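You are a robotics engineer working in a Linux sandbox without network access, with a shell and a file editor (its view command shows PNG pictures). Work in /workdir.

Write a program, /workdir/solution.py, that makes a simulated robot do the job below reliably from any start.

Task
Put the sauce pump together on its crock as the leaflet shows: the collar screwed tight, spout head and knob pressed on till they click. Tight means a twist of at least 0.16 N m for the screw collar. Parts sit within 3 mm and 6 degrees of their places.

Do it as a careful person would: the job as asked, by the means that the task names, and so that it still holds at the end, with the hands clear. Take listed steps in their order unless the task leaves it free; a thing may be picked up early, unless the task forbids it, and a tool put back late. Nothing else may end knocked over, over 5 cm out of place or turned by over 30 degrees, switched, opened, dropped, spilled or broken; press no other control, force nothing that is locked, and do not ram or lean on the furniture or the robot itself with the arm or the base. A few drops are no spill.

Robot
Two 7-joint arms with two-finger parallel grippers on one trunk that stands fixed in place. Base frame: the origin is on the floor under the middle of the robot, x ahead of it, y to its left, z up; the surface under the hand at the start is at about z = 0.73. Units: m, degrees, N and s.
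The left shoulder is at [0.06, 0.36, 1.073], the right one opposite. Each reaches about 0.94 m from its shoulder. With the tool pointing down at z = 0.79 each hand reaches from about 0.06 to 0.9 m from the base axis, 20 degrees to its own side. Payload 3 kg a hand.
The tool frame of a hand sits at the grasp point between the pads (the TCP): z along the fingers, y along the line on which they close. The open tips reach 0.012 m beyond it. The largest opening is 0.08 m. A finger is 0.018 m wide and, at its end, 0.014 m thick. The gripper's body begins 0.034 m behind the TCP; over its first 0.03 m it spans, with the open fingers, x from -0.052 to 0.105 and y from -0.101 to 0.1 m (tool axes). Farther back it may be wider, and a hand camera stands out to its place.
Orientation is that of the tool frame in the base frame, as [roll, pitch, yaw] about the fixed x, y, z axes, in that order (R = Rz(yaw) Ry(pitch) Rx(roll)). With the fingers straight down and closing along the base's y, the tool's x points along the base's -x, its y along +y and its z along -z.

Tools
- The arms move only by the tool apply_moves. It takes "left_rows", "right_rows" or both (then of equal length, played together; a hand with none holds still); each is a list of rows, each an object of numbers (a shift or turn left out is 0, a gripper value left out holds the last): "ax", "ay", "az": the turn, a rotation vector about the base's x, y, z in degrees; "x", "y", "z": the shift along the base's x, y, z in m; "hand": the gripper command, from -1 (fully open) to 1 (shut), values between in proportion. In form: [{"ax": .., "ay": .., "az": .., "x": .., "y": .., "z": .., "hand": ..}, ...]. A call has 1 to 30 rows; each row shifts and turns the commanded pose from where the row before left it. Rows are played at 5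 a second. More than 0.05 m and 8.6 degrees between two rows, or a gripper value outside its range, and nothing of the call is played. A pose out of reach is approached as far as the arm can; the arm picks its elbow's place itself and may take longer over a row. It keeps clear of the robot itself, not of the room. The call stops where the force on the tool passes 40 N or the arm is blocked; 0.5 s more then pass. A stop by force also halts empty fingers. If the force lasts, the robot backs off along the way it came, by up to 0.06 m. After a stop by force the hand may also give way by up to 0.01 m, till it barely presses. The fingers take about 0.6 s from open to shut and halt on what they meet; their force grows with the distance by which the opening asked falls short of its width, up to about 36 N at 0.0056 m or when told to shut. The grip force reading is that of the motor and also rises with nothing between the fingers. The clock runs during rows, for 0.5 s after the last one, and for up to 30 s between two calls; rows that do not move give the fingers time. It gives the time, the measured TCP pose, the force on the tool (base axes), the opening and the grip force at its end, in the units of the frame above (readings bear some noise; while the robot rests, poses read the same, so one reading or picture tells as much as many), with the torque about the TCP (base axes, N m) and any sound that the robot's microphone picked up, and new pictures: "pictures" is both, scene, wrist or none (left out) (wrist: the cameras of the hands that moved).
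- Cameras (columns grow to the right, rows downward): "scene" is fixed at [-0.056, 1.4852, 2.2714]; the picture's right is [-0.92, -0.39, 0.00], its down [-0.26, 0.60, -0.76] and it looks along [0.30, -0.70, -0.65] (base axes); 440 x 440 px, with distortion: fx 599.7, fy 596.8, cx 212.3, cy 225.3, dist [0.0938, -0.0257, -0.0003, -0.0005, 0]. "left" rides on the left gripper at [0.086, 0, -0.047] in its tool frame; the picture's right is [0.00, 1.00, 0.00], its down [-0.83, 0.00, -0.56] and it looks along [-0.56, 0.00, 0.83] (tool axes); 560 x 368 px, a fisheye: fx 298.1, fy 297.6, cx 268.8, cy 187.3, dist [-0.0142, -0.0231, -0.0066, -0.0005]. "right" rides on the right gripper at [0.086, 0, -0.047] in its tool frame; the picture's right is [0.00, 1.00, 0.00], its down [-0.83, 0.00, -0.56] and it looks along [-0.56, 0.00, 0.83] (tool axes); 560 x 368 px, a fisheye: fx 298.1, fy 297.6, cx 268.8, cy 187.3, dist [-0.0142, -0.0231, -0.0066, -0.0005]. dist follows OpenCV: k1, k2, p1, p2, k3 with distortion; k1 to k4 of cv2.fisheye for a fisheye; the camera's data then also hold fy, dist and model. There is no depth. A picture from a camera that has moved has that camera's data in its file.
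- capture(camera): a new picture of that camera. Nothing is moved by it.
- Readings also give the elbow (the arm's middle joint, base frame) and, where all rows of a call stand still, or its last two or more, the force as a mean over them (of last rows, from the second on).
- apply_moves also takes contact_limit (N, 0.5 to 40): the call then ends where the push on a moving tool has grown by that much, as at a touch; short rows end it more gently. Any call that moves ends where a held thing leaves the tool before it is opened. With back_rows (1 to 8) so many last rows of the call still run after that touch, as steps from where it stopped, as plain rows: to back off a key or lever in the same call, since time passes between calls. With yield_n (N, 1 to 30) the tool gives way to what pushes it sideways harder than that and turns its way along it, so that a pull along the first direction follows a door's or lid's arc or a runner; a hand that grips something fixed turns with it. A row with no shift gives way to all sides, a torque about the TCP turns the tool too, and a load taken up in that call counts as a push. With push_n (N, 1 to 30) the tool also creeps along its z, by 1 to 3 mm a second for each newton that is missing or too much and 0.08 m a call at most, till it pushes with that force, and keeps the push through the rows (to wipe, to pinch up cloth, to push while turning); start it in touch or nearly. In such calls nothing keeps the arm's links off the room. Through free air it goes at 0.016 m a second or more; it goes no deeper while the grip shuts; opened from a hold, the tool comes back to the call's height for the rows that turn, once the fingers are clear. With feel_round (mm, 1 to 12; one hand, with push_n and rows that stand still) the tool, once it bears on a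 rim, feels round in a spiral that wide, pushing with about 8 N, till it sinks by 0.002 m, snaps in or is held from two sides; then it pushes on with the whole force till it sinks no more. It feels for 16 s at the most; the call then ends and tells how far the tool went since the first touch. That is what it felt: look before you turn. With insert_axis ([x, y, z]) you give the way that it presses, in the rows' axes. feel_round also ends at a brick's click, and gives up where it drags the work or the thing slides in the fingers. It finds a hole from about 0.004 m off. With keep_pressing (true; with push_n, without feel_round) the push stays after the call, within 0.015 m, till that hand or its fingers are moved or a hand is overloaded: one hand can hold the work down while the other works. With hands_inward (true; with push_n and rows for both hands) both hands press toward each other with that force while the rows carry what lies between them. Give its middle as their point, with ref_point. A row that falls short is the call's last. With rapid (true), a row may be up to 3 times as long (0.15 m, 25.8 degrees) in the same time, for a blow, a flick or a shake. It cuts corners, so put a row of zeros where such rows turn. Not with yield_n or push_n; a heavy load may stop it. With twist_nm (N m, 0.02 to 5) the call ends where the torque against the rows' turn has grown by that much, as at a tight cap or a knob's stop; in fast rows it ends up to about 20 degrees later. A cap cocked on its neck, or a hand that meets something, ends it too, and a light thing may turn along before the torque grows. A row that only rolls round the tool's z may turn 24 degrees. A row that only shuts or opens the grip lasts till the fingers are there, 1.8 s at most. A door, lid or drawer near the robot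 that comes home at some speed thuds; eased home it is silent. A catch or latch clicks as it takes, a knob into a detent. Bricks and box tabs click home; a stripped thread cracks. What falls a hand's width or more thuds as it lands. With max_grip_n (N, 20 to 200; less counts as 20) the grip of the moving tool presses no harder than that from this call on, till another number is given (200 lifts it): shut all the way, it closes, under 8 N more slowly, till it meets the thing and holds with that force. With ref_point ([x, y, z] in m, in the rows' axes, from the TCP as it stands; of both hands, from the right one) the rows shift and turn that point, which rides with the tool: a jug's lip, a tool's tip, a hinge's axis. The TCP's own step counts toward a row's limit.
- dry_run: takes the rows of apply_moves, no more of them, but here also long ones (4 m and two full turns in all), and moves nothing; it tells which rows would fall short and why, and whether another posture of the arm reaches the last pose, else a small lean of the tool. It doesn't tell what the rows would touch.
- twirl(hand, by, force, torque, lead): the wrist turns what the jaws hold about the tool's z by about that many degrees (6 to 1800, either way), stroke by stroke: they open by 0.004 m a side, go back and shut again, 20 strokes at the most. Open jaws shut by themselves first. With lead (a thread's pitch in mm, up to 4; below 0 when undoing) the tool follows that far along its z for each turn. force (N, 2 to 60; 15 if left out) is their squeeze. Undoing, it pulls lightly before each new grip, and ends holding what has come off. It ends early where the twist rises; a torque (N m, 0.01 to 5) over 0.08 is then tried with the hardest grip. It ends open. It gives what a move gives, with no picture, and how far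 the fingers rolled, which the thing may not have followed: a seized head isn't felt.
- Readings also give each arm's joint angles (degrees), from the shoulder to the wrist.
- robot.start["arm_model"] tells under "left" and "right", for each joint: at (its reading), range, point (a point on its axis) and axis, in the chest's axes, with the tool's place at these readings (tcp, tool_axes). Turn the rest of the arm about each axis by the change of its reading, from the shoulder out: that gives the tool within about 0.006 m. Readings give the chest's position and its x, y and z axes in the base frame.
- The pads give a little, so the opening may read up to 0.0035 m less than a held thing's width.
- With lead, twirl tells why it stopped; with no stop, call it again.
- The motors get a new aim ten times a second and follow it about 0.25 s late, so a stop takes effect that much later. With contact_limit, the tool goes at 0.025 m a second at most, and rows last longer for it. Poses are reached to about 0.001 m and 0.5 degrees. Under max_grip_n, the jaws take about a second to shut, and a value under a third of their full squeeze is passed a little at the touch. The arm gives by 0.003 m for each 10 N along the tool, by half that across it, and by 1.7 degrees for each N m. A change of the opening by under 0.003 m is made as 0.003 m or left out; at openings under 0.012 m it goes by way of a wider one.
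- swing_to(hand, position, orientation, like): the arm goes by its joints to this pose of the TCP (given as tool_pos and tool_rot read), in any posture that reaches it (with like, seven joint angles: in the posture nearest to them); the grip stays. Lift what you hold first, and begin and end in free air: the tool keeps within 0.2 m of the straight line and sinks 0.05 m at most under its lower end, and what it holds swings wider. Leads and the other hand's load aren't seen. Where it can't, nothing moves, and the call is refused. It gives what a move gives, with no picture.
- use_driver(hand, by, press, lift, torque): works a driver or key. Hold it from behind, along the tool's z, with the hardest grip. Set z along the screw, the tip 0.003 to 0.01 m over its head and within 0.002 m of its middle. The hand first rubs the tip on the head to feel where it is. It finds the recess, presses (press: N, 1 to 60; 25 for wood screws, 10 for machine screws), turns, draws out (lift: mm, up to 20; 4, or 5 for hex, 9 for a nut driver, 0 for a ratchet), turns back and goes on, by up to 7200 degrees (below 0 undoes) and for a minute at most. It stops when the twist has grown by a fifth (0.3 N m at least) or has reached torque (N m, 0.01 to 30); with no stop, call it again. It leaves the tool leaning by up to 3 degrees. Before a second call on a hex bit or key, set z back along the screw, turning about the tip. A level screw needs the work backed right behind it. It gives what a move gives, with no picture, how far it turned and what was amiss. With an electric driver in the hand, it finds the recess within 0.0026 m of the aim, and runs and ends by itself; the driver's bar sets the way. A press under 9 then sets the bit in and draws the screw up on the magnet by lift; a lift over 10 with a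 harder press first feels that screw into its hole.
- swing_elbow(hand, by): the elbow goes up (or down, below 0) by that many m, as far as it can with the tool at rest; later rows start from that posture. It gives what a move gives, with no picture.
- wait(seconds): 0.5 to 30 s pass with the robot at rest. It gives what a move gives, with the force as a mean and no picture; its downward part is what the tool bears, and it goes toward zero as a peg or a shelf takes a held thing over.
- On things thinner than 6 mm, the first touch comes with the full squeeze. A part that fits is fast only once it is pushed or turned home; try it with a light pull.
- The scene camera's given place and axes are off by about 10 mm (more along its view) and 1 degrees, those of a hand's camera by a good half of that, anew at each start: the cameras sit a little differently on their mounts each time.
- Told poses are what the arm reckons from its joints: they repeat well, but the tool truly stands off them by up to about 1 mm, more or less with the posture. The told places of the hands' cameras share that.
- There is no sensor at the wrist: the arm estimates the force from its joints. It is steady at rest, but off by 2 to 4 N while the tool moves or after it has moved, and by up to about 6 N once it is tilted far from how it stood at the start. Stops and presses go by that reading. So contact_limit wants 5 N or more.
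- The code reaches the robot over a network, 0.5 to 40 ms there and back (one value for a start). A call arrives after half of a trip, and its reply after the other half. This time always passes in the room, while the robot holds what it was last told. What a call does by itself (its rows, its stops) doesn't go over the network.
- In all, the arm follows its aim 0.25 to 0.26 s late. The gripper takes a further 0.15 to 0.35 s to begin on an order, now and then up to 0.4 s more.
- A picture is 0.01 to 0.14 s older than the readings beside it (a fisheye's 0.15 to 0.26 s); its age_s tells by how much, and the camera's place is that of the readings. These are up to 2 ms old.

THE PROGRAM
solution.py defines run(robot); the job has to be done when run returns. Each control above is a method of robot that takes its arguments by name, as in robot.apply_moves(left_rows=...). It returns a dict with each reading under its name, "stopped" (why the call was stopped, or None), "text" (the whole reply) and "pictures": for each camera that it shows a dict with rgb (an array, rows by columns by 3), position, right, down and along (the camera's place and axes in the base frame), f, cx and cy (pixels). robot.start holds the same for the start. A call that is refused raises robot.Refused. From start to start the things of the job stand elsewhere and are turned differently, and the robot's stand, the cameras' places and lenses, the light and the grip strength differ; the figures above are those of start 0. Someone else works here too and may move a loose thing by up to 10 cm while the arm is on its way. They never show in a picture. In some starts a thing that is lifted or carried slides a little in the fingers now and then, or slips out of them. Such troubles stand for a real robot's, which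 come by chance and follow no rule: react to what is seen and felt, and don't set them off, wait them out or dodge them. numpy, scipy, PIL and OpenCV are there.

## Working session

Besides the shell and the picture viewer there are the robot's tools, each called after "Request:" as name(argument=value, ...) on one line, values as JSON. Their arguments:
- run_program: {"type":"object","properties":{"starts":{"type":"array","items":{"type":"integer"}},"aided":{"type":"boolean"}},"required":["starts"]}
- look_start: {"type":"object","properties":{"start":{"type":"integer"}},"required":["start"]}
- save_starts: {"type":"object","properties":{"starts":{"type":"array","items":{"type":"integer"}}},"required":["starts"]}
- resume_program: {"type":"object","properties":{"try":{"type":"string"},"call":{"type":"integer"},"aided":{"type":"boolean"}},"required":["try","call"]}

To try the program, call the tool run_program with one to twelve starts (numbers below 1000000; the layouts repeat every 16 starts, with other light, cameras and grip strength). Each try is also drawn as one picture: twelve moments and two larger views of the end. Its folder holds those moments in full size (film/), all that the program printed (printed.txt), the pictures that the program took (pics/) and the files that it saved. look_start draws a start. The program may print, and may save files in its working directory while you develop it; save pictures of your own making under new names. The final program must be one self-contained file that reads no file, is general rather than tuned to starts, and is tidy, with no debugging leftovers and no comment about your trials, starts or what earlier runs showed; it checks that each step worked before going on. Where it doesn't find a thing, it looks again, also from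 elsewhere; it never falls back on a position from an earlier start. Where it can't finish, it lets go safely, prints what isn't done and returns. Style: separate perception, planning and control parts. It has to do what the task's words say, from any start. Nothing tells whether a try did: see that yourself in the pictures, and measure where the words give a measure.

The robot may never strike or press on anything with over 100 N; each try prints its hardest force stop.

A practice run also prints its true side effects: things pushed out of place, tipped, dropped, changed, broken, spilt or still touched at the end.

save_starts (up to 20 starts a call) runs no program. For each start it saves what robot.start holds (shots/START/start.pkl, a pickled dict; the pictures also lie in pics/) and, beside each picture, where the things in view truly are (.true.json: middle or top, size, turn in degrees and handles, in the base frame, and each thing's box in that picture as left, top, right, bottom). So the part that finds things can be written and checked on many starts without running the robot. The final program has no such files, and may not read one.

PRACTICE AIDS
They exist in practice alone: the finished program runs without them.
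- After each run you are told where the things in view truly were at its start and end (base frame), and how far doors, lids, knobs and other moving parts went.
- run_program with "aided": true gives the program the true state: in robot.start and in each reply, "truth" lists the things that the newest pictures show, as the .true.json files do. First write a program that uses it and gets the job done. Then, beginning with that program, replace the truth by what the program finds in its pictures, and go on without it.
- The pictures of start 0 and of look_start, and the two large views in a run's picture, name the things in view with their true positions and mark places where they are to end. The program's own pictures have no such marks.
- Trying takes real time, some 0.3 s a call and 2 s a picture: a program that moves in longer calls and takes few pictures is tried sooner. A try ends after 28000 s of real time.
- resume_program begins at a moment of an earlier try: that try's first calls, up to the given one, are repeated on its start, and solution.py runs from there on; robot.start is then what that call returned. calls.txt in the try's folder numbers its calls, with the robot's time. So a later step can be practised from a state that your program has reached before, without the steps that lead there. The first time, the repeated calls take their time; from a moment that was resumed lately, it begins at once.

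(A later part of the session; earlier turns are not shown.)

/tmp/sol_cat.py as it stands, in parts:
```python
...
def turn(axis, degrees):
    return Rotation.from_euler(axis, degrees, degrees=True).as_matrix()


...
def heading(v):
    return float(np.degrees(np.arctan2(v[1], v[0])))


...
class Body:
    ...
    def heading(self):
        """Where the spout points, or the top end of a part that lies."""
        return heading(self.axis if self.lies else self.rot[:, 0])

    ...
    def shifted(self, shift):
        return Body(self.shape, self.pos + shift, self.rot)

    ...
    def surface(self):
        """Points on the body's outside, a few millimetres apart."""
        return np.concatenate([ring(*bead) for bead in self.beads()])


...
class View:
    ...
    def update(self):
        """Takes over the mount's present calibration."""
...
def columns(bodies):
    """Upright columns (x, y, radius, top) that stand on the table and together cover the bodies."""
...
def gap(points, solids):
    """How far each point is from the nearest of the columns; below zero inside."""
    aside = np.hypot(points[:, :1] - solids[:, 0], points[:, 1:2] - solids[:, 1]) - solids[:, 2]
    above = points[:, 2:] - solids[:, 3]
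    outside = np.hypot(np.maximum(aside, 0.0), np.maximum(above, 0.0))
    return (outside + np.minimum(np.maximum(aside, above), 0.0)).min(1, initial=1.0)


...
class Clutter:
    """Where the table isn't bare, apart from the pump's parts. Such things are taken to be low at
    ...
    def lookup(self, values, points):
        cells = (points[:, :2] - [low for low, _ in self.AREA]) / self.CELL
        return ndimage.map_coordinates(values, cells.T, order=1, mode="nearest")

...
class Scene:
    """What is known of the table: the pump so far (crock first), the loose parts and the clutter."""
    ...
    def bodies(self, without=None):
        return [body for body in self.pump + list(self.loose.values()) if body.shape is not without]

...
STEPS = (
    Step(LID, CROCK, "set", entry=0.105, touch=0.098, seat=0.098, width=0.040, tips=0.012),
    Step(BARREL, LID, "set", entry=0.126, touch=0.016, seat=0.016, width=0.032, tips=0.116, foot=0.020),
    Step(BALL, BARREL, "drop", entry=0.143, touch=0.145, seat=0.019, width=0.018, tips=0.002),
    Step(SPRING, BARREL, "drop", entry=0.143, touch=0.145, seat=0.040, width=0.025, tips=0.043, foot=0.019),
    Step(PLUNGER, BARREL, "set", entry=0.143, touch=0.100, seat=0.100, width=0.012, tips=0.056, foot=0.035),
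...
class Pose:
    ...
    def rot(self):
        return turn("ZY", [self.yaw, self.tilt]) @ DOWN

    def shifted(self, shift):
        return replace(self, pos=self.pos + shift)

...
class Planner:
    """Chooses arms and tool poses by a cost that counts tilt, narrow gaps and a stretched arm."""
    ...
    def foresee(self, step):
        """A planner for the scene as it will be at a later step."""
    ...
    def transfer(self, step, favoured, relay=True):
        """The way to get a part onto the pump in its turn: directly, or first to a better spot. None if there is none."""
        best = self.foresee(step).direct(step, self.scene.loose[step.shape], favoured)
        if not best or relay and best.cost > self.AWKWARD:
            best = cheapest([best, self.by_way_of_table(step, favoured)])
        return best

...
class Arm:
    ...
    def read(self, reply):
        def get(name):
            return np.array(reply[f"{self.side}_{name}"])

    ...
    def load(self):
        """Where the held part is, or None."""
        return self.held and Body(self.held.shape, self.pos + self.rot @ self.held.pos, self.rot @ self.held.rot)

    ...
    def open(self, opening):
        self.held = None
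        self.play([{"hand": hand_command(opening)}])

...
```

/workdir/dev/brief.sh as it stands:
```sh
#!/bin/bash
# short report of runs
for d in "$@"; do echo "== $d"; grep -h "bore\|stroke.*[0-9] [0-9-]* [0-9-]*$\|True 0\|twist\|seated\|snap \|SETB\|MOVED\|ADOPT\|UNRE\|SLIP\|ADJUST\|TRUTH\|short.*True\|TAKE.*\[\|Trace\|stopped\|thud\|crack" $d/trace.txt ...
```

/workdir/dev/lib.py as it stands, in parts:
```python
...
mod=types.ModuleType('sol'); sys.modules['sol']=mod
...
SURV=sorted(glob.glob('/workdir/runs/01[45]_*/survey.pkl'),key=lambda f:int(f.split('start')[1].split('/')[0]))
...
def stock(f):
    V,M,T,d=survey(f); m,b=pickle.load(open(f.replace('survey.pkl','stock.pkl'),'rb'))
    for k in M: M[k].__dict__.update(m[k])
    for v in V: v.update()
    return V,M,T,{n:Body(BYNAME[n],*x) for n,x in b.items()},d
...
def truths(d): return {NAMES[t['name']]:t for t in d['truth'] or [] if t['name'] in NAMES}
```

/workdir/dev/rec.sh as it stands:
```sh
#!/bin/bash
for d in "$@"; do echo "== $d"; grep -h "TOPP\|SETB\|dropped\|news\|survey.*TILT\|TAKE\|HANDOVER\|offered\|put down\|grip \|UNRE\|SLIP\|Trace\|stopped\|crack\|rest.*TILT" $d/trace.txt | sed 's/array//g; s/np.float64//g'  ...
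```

Request:
run_program(starts=[300,301,302,303,304,305,306,307,308,309,310,311], aided=true)

```text
start 300: the program ran to its end; ended at 710 s after 417 calls; force stops 0; side effects: none; picture: runs/038_start300/film.png
truly, at the start (base frame, m): sauce crock middle [0.662, 0.138, 0.782], turned -27.0 degrees; crock lid middle [0.655, 0.295, 0.744], turned 105.0 degrees; pump barrel middle [0.767, 0.016, 0.794], turned -104.0 degrees; valve ball middle [0.51, 0.055, 0.739], turned -91.0 degrees; pump spring middle [0.743, -0.051, 0.76], turned -133.0 degrees; pump plunger middle [0.627, -0.085, 0.774], turned -87.0 degrees; screw collar middle [0.659, -0.011, 0.747], turned -36.0 degrees; spout head middle [0.51, 0.131, 0.747], turned -59.0 degrees; push knob middle [0.491, 0.266, 0.74], turned -36.0 degrees; crank grip middle [0.6, 0.475, 0.752], turned -90.0 degrees; small parts board middle [0.55, -0.037, 0.742], turned -90.0 degrees; crank nut middle [0.67, 0.475, 0.741], turned -90.0 degrees; large tier middle [0.56, -0.247, 0.743], turned -90.0 degrees; fountain basin middle [0.73, -0.232, 0.745], turned -90.0 degrees; can lid middle [0.65, 0.58, 0.743], turned -90.0 degrees
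truly, at the end (base frame, m): sauce crock middle [0.665, 0.138, 0.782], turned -30.0 degrees; crock lid middle [0.665, 0.139, 0.842], turned 77.0 degrees; pump plunger middle [0.665, 0.139, 0.874], turned -114.0 degrees; screw collar middle [0.665, 0.139, 0.859], turned -42.0 degrees; spout head middle [0.649, 0.111, 0.923], turned -30.0 degrees; push knob middle [0.665, 0.139, 0.942], turned -89.0 degrees; tier spacer middle [0.54, -0.457, 0.738], turned -90.0 degrees; tier spacer middle [0.54, -0.377, 0.738], turned -90.0 degrees; crank grip middle [0.6, 0.475, 0.752], turned -90.0 degrees; churn crank middle [0.55, 0.585, 0.753], turned -90.0 degrees; crank nut middle [0.67, 0.475, 0.741], turned -90.0 degrees; can lid middle [0.65, 0.58, 0.743], turned -90.0 degrees; large tier middle [0.56, -0.247, 0.743], turned -90.0 degrees
Setback: the lid isn't where it was
The pump is put together.

start 301: the program ran to its end; ended at 632 s after 385 calls; force stops 0; side effects: none; picture: runs/038_start301/film.png
truly, at the start (base frame, m): sauce crock middle [0.598, 0.127, 0.782], turned 6.0 degrees; crock lid middle [0.686, 0.276, 0.744], turned 46.0 degrees; pump barrel middle [0.698, 0.106, 0.794], turned 103.0 degrees; valve ball middle [0.61, -0.099, 0.739], turned 149.0 degrees; pump spring middle [0.613, 0.011, 0.76], turned 21.0 degrees; pump plunger middle [0.754, -0.076, 0.774], turned -152.0 degrees; screw collar middle [0.541, 0.319, 0.747], turned -1.0 degrees; spout head middle [0.73, -0.017, 0.747], turned 85.0 degrees; push knob middle [0.538, 0.238, 0.74], turned 116.0 degrees; crank grip middle [0.6, 0.475, 0.752], turned -90.0 degrees; crank nut middle [0.67, 0.475, 0.741], turned -90.0 degrees; churn crank middle [0.55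, 0.585, 0.753], turned -90.0 degrees; can lid middle [0.65, 0.58, 0.743], turned -90.0 degrees; small parts board middle [0.55, -0.038, 0.742], turned -90.0 degrees; large tier middle [0.56, -0.247, 0.743], turned -90.0 degrees
truly, at the end (base frame, m): sauce crock middle [0.599, 0.127, 0.782], turned 4.0 degrees; crock lid middle [0.598, 0.127, 0.842], turned 17.0 degrees; pump plunger middle [0.598, 0.127, 0.874], turned -161.0 degrees; screw collar middle [0.598, 0.127, 0.859], turned -33.0 degrees; spout head middle [0.6, 0.094, 0.923], turned 3.0 degrees; push knob middle [0.598, 0.126, 0.942], turned 114.0 degrees; tier spacer middle [0.54, -0.458, 0.738], turned -90.0 degrees; tier spacer middle [0.54, -0.378, 0.738], turned -90.0 degrees; crank grip middle [0.6, 0.475, 0.752], turned -90.0 degrees; churn crank middle [0.55, 0.585, 0.753], turned -90.0 degrees; can lid middle [0.65, 0.58, 0.743], turned -90.0 degrees; crank nut middle [0.67, 0.475, 0.741], turned -90.0 degrees; large tier middle [0.56, -0.247, 0.743], turned -90.0 degrees; fountain base middle [0.69, -0.417, 0.772], turned -90.0 degrees
The pump is put together.

start 302: the program ran to its end; ended at 682 s after 421 calls; force stops 0; side effects: none; picture: runs/038_start302/film.png
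truly, at the start (base frame, m): sauce crock middle [0.702, 0.101, 0.782], turned -93.0 degrees; crock lid middle [0.784, 0.265, 0.744], turned -49.0 degrees; pump barrel middle [0.537, -0.106, 0.794], turned -67.0 degrees; valve ball middle [0.553, 0.267, 0.739], turned 91.0 degrees; pump spring middle [0.763, -0.002, 0.76], turned -119.0 degrees; pump plunger middle [0.727, -0.087, 0.774], turned -138.0 degrees; screw collar middle [0.634, 0.211, 0.747], turned -22.0 degrees; spout head middle [0.809, 0.119, 0.747], turned -171.0 degrees; push knob middle [0.61, 0.292, 0.74], turned -21.0 degrees; large tier middle [0.61, -0.247, 0.743], turned -90.0 degrees; crank grip middle [0.65, 0.475, 0.752], turned -90.0 degrees; small parts board middle [0.6, -0.037, 0.742], turned -90.0 degrees; tier spacer middle [0.59, -0.377, 0.738], turned -90.0 degrees; crank nut middle [0.72, 0.475, 0.741], turned -90.0 degrees; fountain basin middle [0.78, -0.232, 0.745], turned -90.0 degrees; churn crank middle [0.6, 0.585, 0.753], turned -90.0 degrees
truly, at the end (base frame, m): sauce crock middle [0.69, 0.132, 0.782], turned -100.0 degrees; crock lid middle [0.69, 0.131, 0.842], turned -70.0 degrees; pump plunger middle [0.69, 0.131, 0.874], turned 167.0 degrees; screw collar middle [0.69, 0.131, 0.859], turned 138.0 degrees; spout head middle [0.659, 0.137, 0.923], turned -101.0 degrees; push knob middle [0.69, 0.131, 0.942], turned -20.0 degrees; tier spacer middle [0.59, -0.457, 0.738], turned -90.0 degrees; tier spacer middle [0.59, -0.377, 0.738], turned -90.0 degrees; churn crank middle [0.6, 0.585, 0.753], turned -90.0 degrees; crank grip middle [0.65, 0.475, 0.752], turned -90.0 degrees
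The pump is put together.

start 303: the program ran to its end; ended at 1063 s after 585 calls; force stops 0; side effects: none; picture: runs/038_start303/film.png
truly, at the start (base frame, m): sauce crock middle [0.721, -0.011, 0.782], turned -62.0 degrees; crock lid middle [0.727, 0.157, 0.744], turned -103.0 degrees; pump barrel middle [0.735, -0.214, 0.794], turned -124.0 degrees; valve ball middle [0.643, -0.128, 0.739], turned -86.0 degrees; pump spring middle [0.6, 0.07, 0.76], turned -64.0 degrees; pump plunger middle [0.838, -0.267, 0.774], turned 19.0 degrees; screw collar middle [0.501, -0.037, 0.747], turned 76.0 degrees; spout head middle [0.739, -0.142, 0.747], turned -77.0 degrees; push knob middle [0.613, 0.132, 0.74], turned -43.0 degrees; large tier middle [0.56, -0.397, 0.743], turned -90.0 degrees; fountain basin middle [0.73, -0.383, 0.745], turned -90.0 degrees; small parts board middle [0.55, -0.188, 0.742], turned -90.0 degrees; crank grip middle [0.6, 0.325, 0.752], turned -90.0 degrees; crank nut middle [0.67, 0.325, 0.741], turned -90.0 degrees; tier spacer middle [0.54, -0.528, 0.738], turned -90.0 degrees; churn crank middle [0.55, 0.435, 0.753], turned -90.0 degrees
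truly, at the end (base frame, m): sauce crock middle [0.721, -0.011, 0.782], turned -63.0 degrees; crock lid middle [0.721, -0.01, 0.842], turned -119.0 degrees; pump plunger middle [0.721, -0.01, 0.874], turned -123.0 degrees; screw collar middle [0.721, -0.01, 0.86], turned 75.0 degrees; spout head middle [0.692, -0.025, 0.924], turned -63.0 degrees; push knob middle [0.721, -0.01, 0.942], turned -71.0 degrees; tier spacer middle [0.54, -0.528, 0.738], turned -90.0 degrees; churn crank middle [0.55, 0.435, 0.753], turned -90.0 degrees; large tier middle [0.56, -0.397, 0.743], turned -90.0 degrees; tier spacer middle [0.54, -0.608, 0.738], turned -90.0 degrees; crank grip middle [0.6, 0.325, 0.752], turned -90.0 degrees; can lid middle [0.65, 0.43, 0.743], turned -90.0 degrees; churn bridge middle [0.65, 0.54, 0.737], turned 0.0 degrees
Setback: the barrel slipped out of the fingers
Setback: the barrel slipped out of the fingers
Setback: the collar slipped out of the fingers
The pump is put together.

start 304: the program ran to its end; ended at 609 s after 378 calls; force stops 0; side effects: none; picture: runs/038_start304/film.png
truly, at the start (base frame, m): sauce crock middle [0.723, -0.07, 0.782], turned -4.0 degrees; crock lid middle [0.763, 0.221, 0.744], turned 38.0 degrees; pump barrel middle [0.66, 0.057, 0.794], turned -87.0 degrees; valve ball middle [0.863, -0.16, 0.739], turned 121.0 degrees; pump spring middle [0.53, -0.123, 0.76], turned 54.0 degrees; pump plunger middle [0.582, -0.048, 0.774], turned 165.0 degrees; screw collar middle [0.625, 0.194, 0.747], turned -126.0 degrees; spout head middle [0.555, 0.079, 0.747], turned -118.0 degrees; push knob middle [0.764, 0.104, 0.74], turned -103.0 degrees; small parts board middle [0.6, -0.138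, 0.742], turned -90.0 degrees; large tier middle [0.61, -0.347, 0.743], turned -90.0 degrees; fountain basin middle [0.78, -0.333, 0.745], turned -90.0 degrees; crank grip middle [0.65, 0.375, 0.752], turned -90.0 degrees; tier spacer middle [0.59, -0.478, 0.738], turned -90.0 degrees; leaflet middle [0.999, -0.043, 0.863], turned -91.0 degrees; crank nut middle [0.72, 0.375, 0.741], turned -90.0 degrees
truly, at the end (base frame, m): sauce crock middle [0.725, -0.068, 0.782], turned -8.0 degrees; crock lid middle [0.726, -0.068, 0.842], turned 20.0 degrees; pump plunger middle [0.727, -0.068, 0.874], turned 136.0 degrees; screw collar middle [0.726, -0.068, 0.86], turned -127.0 degrees; spout head middle [0.722, -0.1, 0.923], turned -9.0 degrees; push knob middle [0.727, -0.068, 0.942], turned -120.0 degrees; tier spacer middle [0.59, -0.478, 0.738], turned -90.0 degrees; churn crank middle [0.6, 0.485, 0.753], turned -90.0 degrees; tier spacer middle [0.59, -0.558, 0.738], turned -90.0 degrees; large tier middle [0.61, -0.347, 0.743], turned -90.0 degrees; crank grip middle [0.65, 0.375, 0.752], turned -90.0 degrees
The pump is put together.

start 305: the program ran to its end; ended at 712 s after 420 calls; force stops 0; side effects: none; picture: runs/038_start305/film.png
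truly, at the start (base frame, m): sauce crock middle [0.696, 0.151, 0.782], turned 68.0 degrees; crock lid middle [0.557, 0.255, 0.744], turned 0.0 degrees; pump barrel middle [0.713, 0.034, 0.794], turned 87.0 degrees; valve ball middle [0.666, -0.113, 0.739], turned 160.0 degrees; pump spring middle [0.577, -0.2, 0.76], turned 42.0 degrees; pump plunger middle [0.566, 0.077, 0.774], turned -84.0 degrees; screw collar middle [0.537, 0.142, 0.747], turned 12.0 degrees; spout head middle [0.811, 0.023, 0.747], turned -123.0 degrees; push knob middle [0.827, 0.216, 0.74], turned -122.0 degrees; crank grip middle [0.65, 0.425, 0.752], turned -90.0 degrees; small parts board middle [0.6, -0.088, 0.742], turned -90.0 degrees; crank nut middle [0.72, 0.425, 0.741], turned -90.0 degrees; large tier middle [0.61, -0.297, 0.743], turned -90.0 degrees; fountain basin middle [0.78, -0.283, 0.745], turned -90.0 degrees; churn crank middle [0.6, 0.535, 0.753], turned -90.0 degrees; can lid middle [0.7, 0.53, 0.743], turned -90.0 degrees
truly, at the end (base frame, m): sauce crock middle [0.697, 0.15, 0.782], turned 66.0 degrees; crock lid middle [0.698, 0.15, 0.842], turned -11.0 degrees; pump plunger middle [0.698, 0.15, 0.874], turned -178.0 degrees; screw collar middle [0.698, 0.15, 0.859], turned 10.0 degrees; spout head middle [0.727, 0.136, 0.923], turned 65.0 degrees; push knob middle [0.698, 0.15, 0.942], turned -146.0 degrees; tier spacer middle [0.59, -0.508, 0.738], turned -90.0 degrees; tier spacer middle [0.59, -0.428, 0.738], turned -90.0 degrees; churn crank middle [0.6, 0.535, 0.753], turned -90.0 degrees; crank grip middle [0.65, 0.425, 0.752], turned -90.0 degrees; large tier middle [0.61, -0.297, 0.743], turned -90.0 degrees
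The pump is put together.

start 306: the program ran to its end; ended at 910 s after 513 calls; force stops 0; side effects: none; picture: runs/038_start306/film.png
truly, at the start (base frame, m): sauce crock middle [0.761, 0.058, 0.782], turned 141.0 degrees; crock lid middle [0.77, 0.22, 0.744], turned -114.0 degrees; pump barrel middle [0.845, -0.075, 0.794], turned 61.0 degrees; valve ball middle [0.56, 0.072, 0.739], turned -13.0 degrees; pump spring middle [0.67, -0.105, 0.76], turned 134.0 degrees; pump plunger middle [0.786, -0.19, 0.774], turned 71.0 degrees; screw collar middle [0.582, 0.177, 0.747], turned -108.0 degrees; spout head middle [0.729, -0.149, 0.747], turned 172.0 degrees; push knob middle [0.559, -0.015, 0.74], turned 25.0 degrees; small parts board middle [0.6, -0.137, 0.742], turned -90.0 degrees; large tier middle [0.61, -0.347, 0.743], turned -90.0 degrees; fountain basin middle [0.78, -0.332, 0.745], turned -90.0 degrees; crank grip middle [0.65, 0.375, 0.752], turned -90.0 degrees; tier spacer middle [0.59, -0.477, 0.738], turned -90.0 degrees; crank nut middle [0.72, 0.375, 0.741], turned -90.0 degrees; fountain base middle [0.74, -0.517, 0.772], turned -90.0 degrees
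truly, at the end (base frame, m): sauce crock middle [0.762, 0.057, 0.782], turned 139.0 degrees; crock lid middle [0.763, 0.057, 0.842], turned -134.0 degrees; pump plunger middle [0.763, 0.057, 0.874], turned 54.0 degrees; screw collar middle [0.763, 0.057, 0.859], turned -118.0 degrees; spout head middle [0.785, 0.082, 0.923], turned 139.0 degrees; push knob middle [0.763, 0.057, 0.942], turned -7.0 degrees; tier spacer middle [0.59, -0.477, 0.738], turned -90.0 degrees; churn crank middle [0.6, 0.485, 0.753], turned -90.0 degrees; tier spacer middle [0.59, -0.557, 0.738], turned -90.0 degrees; large tier middle [0.61, -0.347, 0.743], turned -90.0 degrees; crank grip middle [0.65, 0.375, 0.752], turned -90.0 degrees
Setback: the plunger slipped out of the fingers
Setback: the plunger slipped out of the fingers
The pump is put together.

start 307: the program ran to its end; ended at 780 s after 428 calls; force stops 0; side effects: none; picture: runs/038_start307/film.png
truly, at the start (base frame, m): sauce crock middle [0.742, 0.069, 0.782], turned 72.0 degrees; crock lid middle [0.703, 0.211, 0.744], turned 90.0 degrees; pump barrel middle [0.494, -0.055, 0.794], turned -47.0 degrees; valve ball middle [0.722, -0.182, 0.739], turned -113.0 degrees; pump spring middle [0.561, -0.071, 0.76], turned -33.0 degrees; pump plunger middle [0.615, -0.049, 0.774], turned -135.0 degrees; screw collar middle [0.53, 0.107, 0.747], turned -96.0 degrees; spout head middle [0.736, -0.075, 0.747], turned 156.0 degrees; push knob middle [0.513, 0.014, 0.74], turned -74.0 degrees; crank grip middle [0.6, 0.325, 0.752], turned -90.0 degrees; crank nut middle [0.67, 0.325, 0.741], turned -90.0 degrees; small parts board middle [0.55, -0.187, 0.742], turned -90.0 degrees; churn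 crank middle [0.55, 0.435, 0.753], turned -90.0 degrees; can lid middle [0.65, 0.43, 0.743], turned -90.0 degrees; large tier middle [0.56, -0.397, 0.743], turned -90.0 degrees; fountain basin middle [0.73, -0.382, 0.745], turned -90.0 degrees
truly, at the end (base frame, m): sauce crock middle [0.743, 0.067, 0.782], turned 67.0 degrees; crock lid middle [0.744, 0.067, 0.842], turned -33.0 degrees; pump plunger middle [0.744, 0.067, 0.874], turned 118.0 degrees; screw collar middle [0.744, 0.067, 0.859], turned -105.0 degrees; spout head middle [0.773, 0.055, 0.923], turned 67.0 degrees; push knob middle [0.744, 0.067, 0.942], turned -61.0 degrees; tier spacer middle [0.54, -0.527, 0.738], turned -90.0 degrees; churn crank middle [0.55, 0.435, 0.753], turned -90.0 degrees; large tier middle [0.56, -0.397, 0.743], turned -90.0 degrees; tier spacer middle [0.54, -0.607, 0.738], turned -90.0 degrees; crank grip middle [0.6, 0.325, 0.752], turned -90.0 degrees; can lid middle [0.65, 0.43, 0.743], turned -90.0 degrees; churn bridge middle [0.65, 0.54, 0.737], turned 0.0 degrees
Setback: the lid slipped out of the fingers
The pump is put together.

start 308: the program ran to its end; ended at 611 s after 376 calls; force stops 0; side effects: none; picture: runs/038_start308/film.png
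truly, at the start (base frame, m): sauce crock middle [0.771, 0.05, 0.782], turned -94.0 degrees; crock lid middle [0.738, 0.22, 0.744], turned 179.0 degrees; pump barrel middle [0.627, 0.016, 0.794], turned -49.0 degrees; valve ball middle [0.547, 0.209, 0.739], turned 166.0 degrees; pump spring middle [0.673, 0.085, 0.76], turned -51.0 degrees; pump plunger middle [0.601, 0.087, 0.774], turned 45.0 degrees; screw collar middle [0.607, 0.254, 0.747], turned 103.0 degrees; spout head middle [0.766, -0.087, 0.747], turned -59.0 degrees; push knob middle [0.639, 0.324, 0.74], turned 13.0 degrees; crank grip middle [0.65, 0.425, 0.752], turned -90.0 degrees; small parts board middle [0.6, -0.087, 0.742], turned -90.0 degrees; large tier middle [0.61, -0.297, 0.743], turned -90.0 degrees; churn crank middle [0.6, 0.535, 0.753], turned -90.0 degrees; crank nut middle [0.72, 0.425, 0.741], turned -90.0 degrees; can lid middle [0.7, 0.53, 0.743], turned -90.0 degrees
truly, at the end (base frame, m): sauce crock middle [0.773, 0.05, 0.782], turned -95.0 degrees; crock lid middle [0.773, 0.05, 0.842], turned 164.0 degrees; pump plunger middle [0.774, 0.05, 0.874], turned 15.0 degrees; screw collar middle [0.773, 0.05, 0.86], turned 102.0 degrees; spout head middle [0.742, 0.052, 0.923], turned -95.0 degrees; push knob middle [0.774, 0.05, 0.942], turned -102.0 degrees; tier spacer middle [0.59, -0.507, 0.738], turned -90.0 degrees; tier spacer middle [0.59, -0.427, 0.738], turned -90.0 degrees; churn crank middle [0.6, 0.535, 0.753], turned -90.0 degrees; crank grip middle [0.65, 0.425, 0.752], turned -90.0 degrees; large tier middle [0.61, -0.297, 0.743], turned -90.0 degrees
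The pump is put together.

start 309: the program ran to its end; ended at 613 s after 374 calls; force stops 0; side effects: none; picture: runs/038_start309/film.png
truly, at the start (base frame, m): sauce crock middle [0.742, -0.022, 0.782], turned 8.0 degrees; crock lid middle [0.737, 0.139, 0.744], turned -42.0 degrees; pump barrel middle [0.518, -0.061, 0.794], turned -3.0 degrees; valve ball middle [0.489, -0.157, 0.739], turned 159.0 degrees; pump spring middle [0.519, 0.057, 0.76], turned 143.0 degrees; pump plunger middle [0.776, -0.164, 0.774], turned -110.0 degrees; screw collar middle [0.619, 0.15, 0.747], turned -92.0 degrees; spout head middle [0.607, -0.035, 0.747], turned -98.0 degrees; push knob middle [0.502, 0.144, 0.74], turned -43.0 degrees; crank grip middle [0.6, 0.325, 0.752], turned -90.0 degrees; small parts board middle [0.55, -0.188, 0.742], turned -90.0 degrees; large tier middle [0.56, -0.397, 0.743], turned -90.0 degrees; crank nut middle [0.67, 0.325, 0.741], turned -90.0 degrees; churn crank middle [0.55, 0.435, 0.753], turned -90.0 degrees; fountain basin middle [0.73, -0.383, 0.745], turned -90.0 degrees; can lid middle [0.65, 0.43, 0.743], turned -90.0 degrees
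truly, at the end (base frame, m): sauce crock middle [0.743, -0.019, 0.782], turned 6.0 degrees; crock lid middle [0.743, -0.018, 0.842], turned -57.0 degrees; pump barrel middle [0.744, -0.017, 0.809], turned -13.0 degrees; valve ball middle [0.744, -0.017, 0.758], turned -176.0 degrees; pump spring middle [0.745, -0.017, 0.8], turned 117.0 degrees; pump plunger middle [0.744, -0.018, 0.874], turned -124.0 degrees; screw collar middle [0.743, -0.018, 0.86], turned -118.0 degrees; spout head middle [0.748, -0.05, 0.924], turned 6.0 degrees; push knob middle [0.744, -0.018, 0.942], turned -48.0 degrees; tier spacer middle [0.54, -0.528, 0.738], turned -90.0 degrees; churn crank middle [0.55, 0.435, 0.753], turned -90.0 degrees; large tier middle [0.56, -0.397, 0.743], turned -90.0 degrees; tier spacer middle [0.54, -0.608, 0.738], turned -90.0 degrees; crank grip middle [0.6, 0.325, 0.752], turned -90.0 degrees; can lid middle [0.65, 0.43, 0.743], turned -90.0 degrees; churn bridge middle [0.65, 0.54, 0.737], turned 0.0 degrees
The pump is put together.

start 310: the program ran to its end; ended at 614 s after 372 calls; force stops 0; side effects: none; picture: runs/038_start310/film.png
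truly, at the start (base frame, m): sauce crock middle [0.685, 0.118, 0.782], turned -87.0 degrees; crock lid middle [0.744, 0.286, 0.744], turned 138.0 degrees; pump barrel middle [0.78, -0.005, 0.794], turned 28.0 degrees; valve ball middle [0.723, -0.085, 0.739], turned 23.0 degrees; pump spring middle [0.795, 0.091, 0.76], turned -124.0 degrees; pump plunger middle [0.789, 0.157, 0.774], turned 131.0 degrees; screw collar middle [0.606, 0.29, 0.747], turned 76.0 degrees; spout head middle [0.578, 0.166, 0.747], turned 178.0 degrees; push knob middle [0.51, 0.197, 0.74], turned 64.0 degrees; crank grip middle [0.6, 0.475, 0.752], turned -90.0 degrees; crank nut middle [0.67, 0.475, 0.741], turned -90.0 degrees; small parts board middle [0.55, -0.037, 0.742], turned -90.0 degrees; fountain basin middle [0.73, -0.232, 0.745], turned -90.0 degrees; large tier middle [0.56, -0.247, 0.743], turned -90.0 degrees; churn crank middle [0.55, 0.585, 0.753], turned -90.0 degrees; can lid middle [0.65, 0.58, 0.743], turned -90.0 degrees
truly, at the end (base frame, m): sauce crock middle [0.689, 0.115, 0.782], turned -96.0 degrees; crock lid middle [0.689, 0.115, 0.842], turned 97.0 degrees; pump plunger middle [0.689, 0.114, 0.874], turned 27.0 degrees; screw collar middle [0.689, 0.115, 0.859], turned 35.0 degrees; spout head middle [0.656, 0.117, 0.924], turned -96.0 degrees; push knob middle [0.689, 0.114, 0.942], turned 76.0 degrees; tier spacer middle [0.54, -0.457, 0.738], turned -90.0 degrees; tier spacer middle [0.54, -0.377, 0.738], turned -90.0 degrees; crank grip middle [0.6, 0.475, 0.752], turned -90.0 degrees; can lid middle [0.65, 0.58, 0.743], turned -90.0 degrees; crank nut middle [0.67, 0.475, 0.741], turned -90.0 degrees; large tier middle [0.56, -0.247, 0.743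], turned -90.0 degrees
The pump is put together.

start 311: the program ran to its end; ended at 641 s after 378 calls; force stops 0; side effects: none; picture: runs/038_start311/film.png
truly, at the start (base frame, m): sauce crock middle [0.621, 0.119, 0.782], turned -14.0 degrees; crock lid middle [0.767, 0.311, 0.744], turned 73.0 degrees; pump barrel middle [0.752, 0.195, 0.794], turned 21.0 degrees; valve ball middle [0.757, -0.14, 0.739], turned -127.0 degrees; pump spring middle [0.485, -0.112, 0.76], turned 1.0 degrees; pump plunger middle [0.583, 0.014, 0.774], turned -102.0 degrees; screw collar middle [0.491, 0.201, 0.747], turned 6.0 degrees; spout head middle [0.723, -0.01, 0.747], turned 55.0 degrees; push knob middle [0.639, 0.241, 0.74], turned -94.0 degrees; crank grip middle [0.6, 0.425, 0.752], turned -90.0 degrees; crank nut middle [0.67, 0.425, 0.741], turned -90.0 degrees; small parts board middle [0.55, -0.088, 0.742], turned -90.0 degrees; churn crank middle [0.55, 0.535, 0.753], turned -90.0 degrees; can lid middle [0.65, 0.53, 0.743], turned -90.0 degrees; churn bridge middle [0.65, 0.64, 0.737], turned 0.0 degrees; large tier middle [0.56, -0.297, 0.743], turned -90.0 degrees
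truly, at the end (base frame, m): sauce crock middle [0.619, 0.118, 0.782], turned -15.0 degrees; crock lid middle [0.618, 0.118, 0.842], turned -43.0 degrees; pump plunger middle [0.618, 0.118, 0.874], turned 152.0 degrees; screw collar middle [0.618, 0.118, 0.859], turned -9.0 degrees; spout head middle [0.61, 0.087, 0.923], turned -15.0 degrees; push knob middle [0.618, 0.118, 0.942], turned -119.0 degrees; tier spacer middle [0.54, -0.508, 0.738], turned -90.0 degrees; tier spacer middle [0.54, -0.428, 0.738], turned -90.0 degrees; churn crank middle [0.55, 0.535, 0.753], turned -90.0 degrees; crank grip middle [0.6, 0.425, 0.752], turned -90.0 degrees; large tier middle [0.56, -0.297, 0.743], turned -90.0 degrees; can lid middle [0.65, 0.53, 0.743], turned -90.0 degrees; fountain base middle [0.69, -0.467, 0.772], turned -90.0 degrees; crank nut middle [0.67, 0.425, 0.741], turned -90.0 degrees
The pump is put together.
```

```bash
cd /workdir; cat > dev/judge.py <<'EOF'
import sys,pickle,numpy as np
Z={'crock lid':.842,'pump barrel':.809,'valve ball':.758,'pump spring':.80,'pump plunger':.874,'screw collar':.8595,'spout head':.9235,'push knob':.942}
for d in sys.argv[1:]:
    f=open(d+'/truths.pkl','rb'); T={}; F={}; fm=0; rel={}
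    while True:
        try: n,r=pickle.load(f)
        except EOFError: break
        for s in('left','right'):
            if s+'_force' in r: fm=max(fm,np.linalg.norm(r[s+'_force']))
        for t in r.get('truth') or []: T[t['name']]=t; F.setdefault(t['name'],t)
        for t in r.get('truth') or []:
            if 'sauce crock' in T: rel[t['name']]=np.subtract(t['centre'],T['sauce crock']['centre'])[:2]
    c=T['sauce crock']; bad=[]; worst=0
    for k,z in Z.items():
        t=T[k]; p=rel[k].copy()
        if k=='spout head':
            a=np.radians(t['yaw']-90); p-=.0325*np.array([np.cos(a),np.sin(a)])
        e=np.linalg.norm([*p,t['centre'][2]-z]); worst=max(worst,e)
        if e>.003 or (k!='valve ball' and t['tilt']%180>3): bad.append((k,round(e*1000,1),t['tilt']))
    w=lambda a:(a+180)%360-180
    print(d.split('/')[-1],'BAD '+str(bad) if bad else 'ok','worst %.1f'%(worst*1000),'spout',w(T['spout head']['yaw']-c['yaw']),'crock moved %.0f turned %.0f'%(1000*np.hypot(*np.subtract(c['centre'],F['sauce crock']['centre'])[:2]),w(c['yaw']-F['sauce crock']['yaw'])),'Fmax %.0f'%fm)
EOF
python dev/judge.py runs/038_*; W=150 dev/brief.sh runs/038_start30{0,3,6,7} | grep -v "bore\|twist\|snap \|TRUTH"
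```

```text
038_start300 ok worst 1.4 spout 0.0 crock moved 3 turned -3 Fmax 23
038_start301 ok worst 1.4 spout -1.0 crock moved 1 turned -2 Fmax 26
038_start302 ok worst 1.6 spout -1.0 crock moved 33 turned -7 Fmax 25
038_start303 ok worst 2.2 spout 0.0 crock moved 0 turned -1 Fmax 24
038_start304 ok worst 2.1 spout -1.0 crock moved 3 turned -4 Fmax 25
038_start305 ok worst 1.1 spout -1.0 crock moved 1 turned -2 Fmax 25
038_start306 ok worst 1.8 spout 0.0 crock moved 1 turned -2 Fmax 24
038_start307 ok worst 1.1 spout 0.0 crock moved 2 turned -5 Fmax 24
038_start308 ok worst 1.7 spout 0.0 crock moved 2 turned -1 Fmax 23
038_start309 ok worst 2.8 spout 0.0 crock moved 3 turned -2 Fmax 24
038_start310 ok worst 1.6 spout 0.0 crock moved 5 turned -9 Fmax 25
038_start311 ok worst 1.1 spout 0.0 crock moved 2 turned -1 Fmax 26
== runs/038_start300
   MOVED crock lid [0.655, 0.295, 0.744] -> [0.737, 0.292, 0.744] yaw 105.0 105.0 call 34 tcps [0.6549, 0.2949, 0.7949] [0.3805, -0.4795, 1.0797]
SETBACK the lid isn't where it was
   >> call 142 t=286.5 heard: thud
  short -0.2 [-0.2  0.1  1.7] True
  stroke 84 127.5 True 0.8831 2 18 15 20 28 39 33 30 31 33
  short 0.6 [ 0.8 -1.   1.7] True
== runs/038_start303
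   >> call 71 t=146.8 heard: thud
   >> call 71 t=146.8 stopped in row 4 (right hand): the held thing left the tool; the commanded pose is now the measured one
SLIP [ 0.73544575 -0.21147324  0.88129124] 0.0061 0.0304
SETBACK the barrel slipped out of the fingers
     ADOPTED barrel err [ 0.1  0.  -0.5]  TILT 48 #117
   >> call 148 t=306.2 stopped in row 3 (left hand): the held thing left the tool; the commanded pose is now the measured one
SLIP [0.7409064  0.1402335  0.74980375] 0.0 0.0304
SETBACK the barrel slipped out of the fingers
   >> call 232 t=466.8 heard: thud
TAKE spout head right -26 0 37 [ 0.7  -0.18  0.73]
   >> call 326 t=615.5 stopped in row 3 (right hand): the held thing left the tool; the commanded pose is now the measured one
   MOVED screw collar [0.502, -0.038, 0.748] -> [0.513, -0.041, 0.747] yaw 77.0 81.0 call 326 tcps [0.3796, 0.4794, 1.0804] [0.5011, -0.0381, 0.7844]
SLIP [ 0.50142815 -0.03745521  0.75048301] 0.0314 0.0494
SETBACK the collar slipped out of the fingers
  short 4.5 [-0.9  1.4  0.3] True
     ADOPTED collar err [-0.4  1.3  0.8]  TILT 1 #382
  short 6.0 [ 0.5 -0.1 -1. ] True
     ADOPTED collar err [-0.2  1.4  1.9]  TILT 2 #389
  short 3.1 [-2.1  0.4 -0.6] True
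     ADOPTED collar err [0.2 1.5 2. ]  TILT 3 #396
  stroke 84 121.5 True 0.8842 9 11 16 32 34 36 34 38 39
== runs/038_start306
     seated 0.62 dz 1.1 lid err [ 0.6 -0.1  0. ]  #54
   >> call 109 t=206.6 heard: thud
   >> call 160 t=285.9 heard: thud
   >> call 160 t=285.9 stopped in row 4 (right hand): the held thing left the tool; the commanded pose is now the measured one
SLIP [ 0.77534878 -0.08219116  0.89601137] 0.0 0.0112
SETBACK the plunger slipped out of the fingers
   >> call 240 t=448.9 stopped in row 4 (left hand): the held thing left the tool; the commanded pose is now the measured one
SLIP [0.56088487 0.07947104 0.863     ] 0.0 0.0112
SETBACK the plunger slipped out of the fingers
     ADOPTED plunge err [ 0.9 -0.3  1.1]  TILT 1 #288
  stroke 84 127.5 True 0.8858 20 14 18 31 30 25 29 31 28 28 35
  short 1.2 [-0.3  0.6  0.7] True
== runs/038_start307
   >> call 42 t=105.5 stopped in row 3 (left hand): the held thing left the tool; the commanded pose is now the measured one
SLIP [0.70220853 0.2097714  0.84357054] 0.0 0.0396
SETBACK the lid slipped out of the fingers
  short 2.5 [-0.3  1.3 -2.1] True
  short -0.1 [-2.5 -0.4  1.3] True
  stroke 84 127.5 True 0.8832 -3 -5 1 28 10 26 39 39 32 39 56
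```

```bash
cd /workdir; sed -i 's/worst=max(worst,e)/worst=max(worst,(e,k))/; s/bad=\[\]; worst=0/bad=[]; worst=(0,"")/; s/'"'worst %.1f'%(worst\*1000)/'worst %.1f %s'%(worst[0]*1000,worst[1])"'/' dev/judge.py; python dev/judge.py runs/038_start30{3,4,9}; grep -n "TAKE collar" runs/038_start303/trace.txt; awk '/TAKE collar/{n++} n==2' runs/038_start303/trace.txt | head -60 | cut -c1-170
```

```text
038_start303 ok worst 2.2 pump spring spout 0.0 crock moved 0 turned -1 Fmax 24
038_start304 ok worst 2.1 spout head spout -1.0 crock moved 3 turned -4 Fmax 25
038_start309 ok worst 2.8 pump spring spout 0.0 crock moved 3 turned -2 Fmax 24
194:TAKE collar right 67 0 0 None
227:TAKE collar right 66 0 0 None
TAKE collar right 66 0 0 None
   rest 0.81 collar err [-0.5  0.5  0.1]  #361
   rest 0.71 collar err [-0.9  1.1 -0.7]  #364
     both collar err [-0.9  0.9 -0.6]  #364
  grip 0.0487 [-0.4  0.6  0.1] [-0.4  0.6  0.7]
     held 0.88 d [-0.4  0.1 -0.3] swing 0.0 nominal collar err [-0.1  0.5  0.2]  #373
   pump 0.70 plunge err [0.2 1.4 0. ]  #373
     held 0.88 d [-0.1  0.3 -0.4] swing 0.1 nominal collar err [0.1 0.7 0.5]  #375
   pump 0.70 plunge err [0.1 1.5 0. ]  #375
  aim [ 0.4  0.1 71.6]
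  short 4.5 [-0.9  1.4  0.3] True
     at collar err [0.3 1.3 0.5]  #379
     held 0.87 d [ 0.1  0.2 -0.3] swing -0.7 nominal collar err [-0.3  1.1  0.5]  TILT 1 #382
     ADOPTED collar err [-0.4  1.3  0.8]  TILT 1 #382
   pump 0.70 plunge err [1.2 1.7 0. ]  #382
  aim [-0.   0.2 71.7]
  short 6.0 [ 0.5 -0.1 -1. ] True
     at collar err [0.3 2.  7. ]  TILT 3 #386
     held 0.82 d [ 1.3 -0.1  5.1] swing -2.4 nominal collar err [-0.1  1.9  7. ]  TILT 2 #389
     ADOPTED collar err [-0.2  1.4  1.9]  TILT 2 #389
   pump 0.68 plunge err [0.5 1.9 0. ]  #389
  aim [ 0.2 -0.  71.7]
  short 3.1 [-2.1  0.4 -0.6] True
     at collar err [0.1 1.5 1.1]  TILT 3 #393
     held 0.78 d [ 1.7 -0.2  1.9] swing -3.2 nominal collar err [0.3 2.1 4. ]  TILT 3 #396
     ADOPTED collar err [0.2 1.5 2. ]  TILT 3 #396
   pump 0.72 plunge err [1.2 1.9 0. ]  #396
  aim [-0.1 -0.6 72.4]
  short 0.6 [-4.  -0.5  5.1] False
     at collar err [0.2 1.1 0.6]  #400
     seated 0.69 dz -0.7 collar err [0.5 0.1 0. ]  #405
   pump 0.73 collar err [ 0.2 -0.   0. ]  #410
     collar 0.70 reckoned 9.0 seen 8.7 collar err [ 0.2 -0.   0. ]  #410
  stroke 1044 240.0 False 0.8849 
    yaws collar, lid, crock  |  |  |
   pump 0.70 collar err [0.2 0.9 0. ]  #426
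     collar 0.70 reckoned 7.0 seen 6.6 collar err [0.2 0.9 0. ]  #426
  stroke 804 240.0 False 0.8847 
    yaws collar, lid, crock  |  |  |
   pump 0.70 collar err [-0.5  0.2  0. ]  #441
     collar 0.72 reckoned 5.0 seen 4.6 collar err [-0.5  0.2  0. ]  #441
  stroke 564 240.0 False 0.8846 
    yaws collar, lid, crock  |  |  |
   pump 0.70 collar err [-0.7  0.6  0. ]  #456
     collar 0.74 reckoned 3.0 seen 2.8 collar err [-0.7  0.6  0. ]  #456
  stroke 324 240.0 False 0.8847 
    yaws collar, lid, crock  |  |  |
   pump 0.71 collar err [ 0.  -0.5  0. ]  #471
     collar 0.74 reckoned 1.0 seen 0.6 collar err [ 0.  -0.5  0. ]  #471
  stroke 84 121.5 True 0.8842 9 11 16 32 34 36 34 38 39
    yaws collar, lid, crock -5 -6 -6 -6 -3 -3 -3 -3 -3 | 0 0 0 0 0 0 0 -1 0 | 0 0 0 0 0 0 0 0 0 |
   pump 0.72 collar err [ 0.7 -1.5  0. ]  #493
     collar 0.69 reckoned -0.0 seen -0.7 collar err [ 0.7 -1.5  0. ]  #493
   pump 0.69 collar err [-0.9 -1.2  0. ]  #495
  label -152.5 0.87 -153.0
   pump 0.64 collar err [ 0.6 -0.6  0. ]  #497
  label -153.5 1.49 -153.0
   >> call 501 t=None every row is in reach
   >> call 502 t=None every row is in reach
TAKE spout head right 200 0 7 None
```

```bash
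cd /workdir; cat > dev/offs.py <<'EOF'
import sys,pickle,glob,numpy as np,collections
D=collections.defaultdict(list)
for d in sorted(glob.glob('runs/03*_start*')+glob.glob('runs/04*_start*')+glob.glob('runs/02[6-9]_start*')):
    try:
        if 'put together' not in open(d+'/printed.txt').read(): continue
        f=open(d+'/truths.pkl','rb')
    except FileNotFoundError: continue
    T={}; rel={}
    while True:
        try: n,r=pickle.load(f)
        except EOFError: break
        N={t['name']:t for t in r.get('truth') or []}; T.update(N)
        if 'sauce crock' in N and 'push knob' in T and T['push knob']['centre'][2]>.94 and np.hypot(*np.subtract(T['push knob']['centre'],N['sauce crock']['centre'])[:2])<.005:
            for k,t in N.items(): rel[k]=np.subtract(t['centre'],N['sauce crock']['centre'])[:2]*1000
    for k in ('crock lid','pump barrel','valve ball','pump spring','pump plunger','screw collar','push knob'):
        if k in rel: D[k].append(rel[k])
for k,v in D.items():
    v=np.array(v); print(k,len(v),'rms %.2f'%np.sqrt((v**2).sum(1).mean()-1/3),sorted(collections.Counter(np.hypot(*v.T).round(1)).items()))
EOF
python dev/offs.py | sed 's/np.float64//g'
```

```text
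crock lid 25 rms 0.84 [((0.0), 5), ((1.0), 14), ((1.4), 6)]
pump barrel 22 rms 1.02 [((0.0), 6), ((1.0), 10), ((1.4), 3), ((2.0), 1), ((2.2), 2)]
pump plunger 25 rms 1.14 [((0.0), 2), ((1.0), 15), ((1.4), 4), ((2.0), 2), ((2.2), 2)]
screw collar 25 rms 0.84 [((0.0), 5), ((1.0), 14), ((1.4), 6)]
push knob 25 rms 1.19 [((0.0), 1), ((1.0), 15), ((1.4), 5), ((2.0), 1), ((2.2), 3)]
valve ball 17 rms 0.92 [((0.0), 5), ((1.0), 9), ((1.4), 1), ((2.0), 1), ((2.2), 1)]
pump spring 17 rms 1.24 [((0.0), 2), ((1.0), 9), ((1.4), 3), ((2.0), 1), ((2.2), 1), ((2.8), 1)]
```

```bash
cd /workdir; cat > dev/movers.py <<'EOF'
import sys,pickle,glob,numpy as np,re
R={'sauce crock':.053,'crock lid':.054,'pump barrel':.0195,'valve ball':.009,'pump spring':.0125,'pump plunger':.0125,'screw collar':.025,'spout head':.03,'push knob':.0195}
for d in sorted(glob.glob('runs/0[234]*_start*')):
    try: f=open(d+'/truths.pkl','rb')
    except FileNotFoundError: continue
    T={}
    while True:
        try: n,r=pickle.load(f)
        except EOFError: break
        for t in r.get('truth') or []:
            k=t['name']; p=T.get(k)
            if k in R and p and t['yaw']==p['yaw'] and not t['tilt'] and t['centre'][2]==p['centre'][2] and abs(t['foot_top_z'][0]-.73)<.002 and np.hypot(*np.subtract(t['centre'],p['centre'])[:2])>.02:
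                g=min((np.hypot(*np.subtract(t['centre'],o['centre'])[:2])-R[k]-R[j],j) for j,o in T.items() if j in R and j!=k)
                print(d[5:],k,n,np.round(np.subtract(t['centre'],p['centre'])[:2],3),'to',t['centre'][:2],'gap %.3f'%g[0],g[1])
            T[k]=t
EOF
python dev/movers.py | cut -c1-150
```

```text
023_start19 crock lid 35 [-0.02  -0.006] to [0.63, 0.187] gap 0.049 screw collar
026_start112 sauce crock 34 [-0.065  0.038] to [0.658, -0.032] gap 0.012 pump plunger
038_start300 crock lid 34 [ 0.082 -0.003] to [0.737, 0.292] gap 0.064 sauce crock
038_start302 sauce crock 35 [-0.018  0.03 ] to [0.684, 0.131] gap 0.016 screw collar
```

```bash
cd /workdir; grep -H "MOVED" runs/0[23]*/trace.txt | sed 's/trace.txt://; s/runs.//; s/tcps//' | awk '{print}' | cut -c1-175 | grep -v "^03[67]" | head -30; grep -l "isn't where" runs/*/printed.txt | wc -l; ls -d runs/0[23]*_start* | wc -l
```

```text
023_start19/   MOVED crock lid [0.703, 0.211, 0.744] -> [0.65, 0.193, 0.744] yaw 90.0 91.0 call 34  [0.7034, 0.21, 0.7954] [0.38, -0.4796, 1.0802]
023_start19/   MOVED crock lid [0.65, 0.193, 0.744] -> [0.63, 0.187, 0.744] yaw 91.0 91.0 call 35  [0.703, 0.2097, 0.795] [0.3801, -0.4797, 1.0802]
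023_start32/   MOVED screw collar [0.625, 0.194, 0.747] -> [0.71, 0.196, 0.748] yaw -126.0 -132.0 call 175  [0.3799, 0.4801, 1.0803] [0.6244, 0.1925, 0.8022]
023_start32/   MOVED screw collar [0.71, 0.196, 0.748] -> [0.72, 0.196, 0.747] yaw -132.0 -134.0 call 176  [0.3799, 0.4801, 1.0803] [0.6244, 0.1925, 0.8026]
024_start100/   MOVED spout head [0.766, -0.087, 0.747] -> [0.793, -0.15, 0.747] yaw -59.0 -56.0 call 293  [0.3788, 0.4799, 1.0806] [0.7917, -0.0718, 0.8046]
024_start106/   MOVED crock lid [0.662, 0.128, 0.744] -> [0.659, 0.182, 0.744] yaw 80.0 78.0 call 33  [0.3786, 0.4811, 1.0806] [0.6632, 0.1279, 0.7947]
024_start106/   MOVED crock lid [0.659, 0.182, 0.744] -> [0.658, 0.193, 0.744] yaw 78.0 78.0 call 34  [0.3787, 0.481, 1.0806] [0.6632, 0.1278, 0.7948]
026_start109/   MOVED sauce crock [0.597, 0.128, 0.782] -> [0.522, 0.128, 0.782] yaw 6.0 7.0 call 34  [0.3807, 0.4782, 1.0799] [0.474, 0.14, 0.8287]
026_start109/   MOVED screw collar [0.541, 0.319, 0.747] -> [0.504, 0.351, 0.748] yaw -1.0 3.0 call 280  [0.5408, 0.3187, 0.8019] [0.3799, -0.4804, 1.0805]
026_start109/   MOVED screw collar [0.504, 0.351, 0.748] -> [0.489, 0.364, 0.747] yaw 3.0 3.0 call 281  [0.5407, 0.3186, 0.802] [0.3799, -0.4804, 1.0804]
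026_start112/   MOVED sauce crock [0.723, -0.07, 0.782] -> [0.658, -0.032, 0.782] yaw -3.0 -3.0 call 34  [0.3801, 0.4792, 1.0796] [0.6162, -0.0052, 0.83]
029_start9/   MOVED crock lid [0.641, 0.145, 0.744] -> [0.64, 0.075, 0.744] yaw -7.0 -6.0 call 31  [0.3796, 0.4793, 1.0789] [0.6412, 0.1436, 0.7948]
029_start9/   MOVED crock lid [0.64, 0.075, 0.744] -> [0.64, 0.065, 0.744] yaw -6.0 -6.0 call 32  [0.3795, 0.4792, 1.079] [0.641, 0.1434, 0.7946]
030_start115/   MOVED spout head [0.736, -0.076, 0.747] -> [0.676, -0.053, 0.747] yaw 156.0 164.0 call 298  [0.3791, 0.4785, 1.0807] [0.7235, -0.1048, 0.8043]
030_start127/   MOVED spout head [0.739, -0.142, 0.747] -> [0.687, -0.14, 0.748] yaw -77.0 -76.0 call 145  [0.3808, 0.4804, 1.0807] [0.7703, -0.1342, 0.8021]
030_start127/   MOVED spout head [0.687, -0.14, 0.748] -> [0.676, -0.139, 0.747] yaw -76.0 -77.0 call 146  [0.3809, 0.4803, 1.0807] [0.7703, -0.1341, 0.8022]
030_start127/   MOVED spout head [0.676, -0.139, 0.748] -> [0.672, -0.138, 0.748] yaw -77.0 -76.0 call 336  [0.3804, 0.4787, 1.0801] [0.707, -0.1322, 0.7682]
030_start128/   MOVED screw collar [0.622, 0.196, 0.748] -> [0.627, 0.187, 0.747] yaw -132.0 -134.0 call 223  [0.3799, 0.4808, 1.0796] [0.6216, 0.1954, 0.7856]
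031_start121/   MOVED spout head [0.776, -0.108, 0.747] -> [0.781, -0.033, 0.747] yaw 82.0 96.0 call 267  [0.3798, 0.4802, 1.0797] [0.7425, -0.1026, 0.8011]
038_start300/   MOVED crock lid [0.655, 0.295, 0.744] -> [0.737, 0.292, 0.744] yaw 105.0 105.0 call 34  [0.6549, 0.2949, 0.7949] [0.3805, -0.4795, 1.0797]
038_start302/   MOVED sauce crock [0.702, 0.101, 0.782] -> [0.684, 0.131, 0.782] yaw -93.0 -93.0 call 35  [0.7202, 0.1656, 0.829] [0.3808, -0.4799, 1.0795]
038_start303/   MOVED screw collar [0.502, -0.038, 0.748] -> [0.513, -0.041, 0.747] yaw 77.0 81.0 call 326  [0.3796, 0.4794, 1.0804] [0.5011, -0.0381, 0.7844]
15
70
```

```bash
cd /workdir/dev; cat > t63.py <<'EOF'
from lib import *
mod.trace=lambda *a:None
rng=np.random.default_rng(int(sys.argv[1])); n=0
for f in SURV[int(sys.argv[1])::2]:
    V,M,T,B,d=stock(f); out=f.split('/')[-2][4:]
    C=Clutter(V,list(B.values())); t0=time.time()
    for i in list(range(8))*3:
        S=Scene(); S.pump=[B['crock']]; S.loose={b.shape:b for n,b in B.items() if n!='crock'}; S.clutter=C; S.label=heading(T['crock'].rot[:,0])
        P=Planner(S).foresee(STEPS[i]); S=P.scene; st=STEPS[i]; b=S.loose.pop(st.shape)
        for k in range(50):
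            l=b.shifted(turn('z',rng.uniform(-180,180))[:,0]*rng.uniform(.05,.1)); pts=l.surface()
            g=gap(pts,columns(S.bodies())).min()
            if g>0.015 and C.lookup(C.room,pts).min()>0.01: break
        else: continue
        S.loose[st.shape]=l; n+=1
        t=P.transfer(st,'left')
        if t is None or t.cost>120: print(out,st.shape.name,l.pos[:2].round(2),'gap %.3f'%g,'pump gap %.3f'%gap(pts,columns(S.pump)).min(),t and round(t.cost),flush=True)
print('n',n)
EOF
(timeout 570 python t63.py 0 > /tmp/t63_0.txt 2>&1 &) ; timeout 570 python t63.py 1 > /tmp/t63_1.txt 2>&1; sleep 3; cat /tmp/t63_?.txt | cut -c1-200
```

```text
start8 ball [ 0.56 -0.02] gap 0.026 pump gap 0.036 None
start15 ball [ 0.65 -0.05] gap 0.022 pump gap 0.022 None
n 192
start1 knob [0.89 0.29] gap 0.161 pump gap 0.161 154
start11 knob [0.61 0.13] gap 0.019 pump gap 0.019 None
start14 spout head [0.84 0.03] gap 0.070 pump gap 0.070 None
n 166
```

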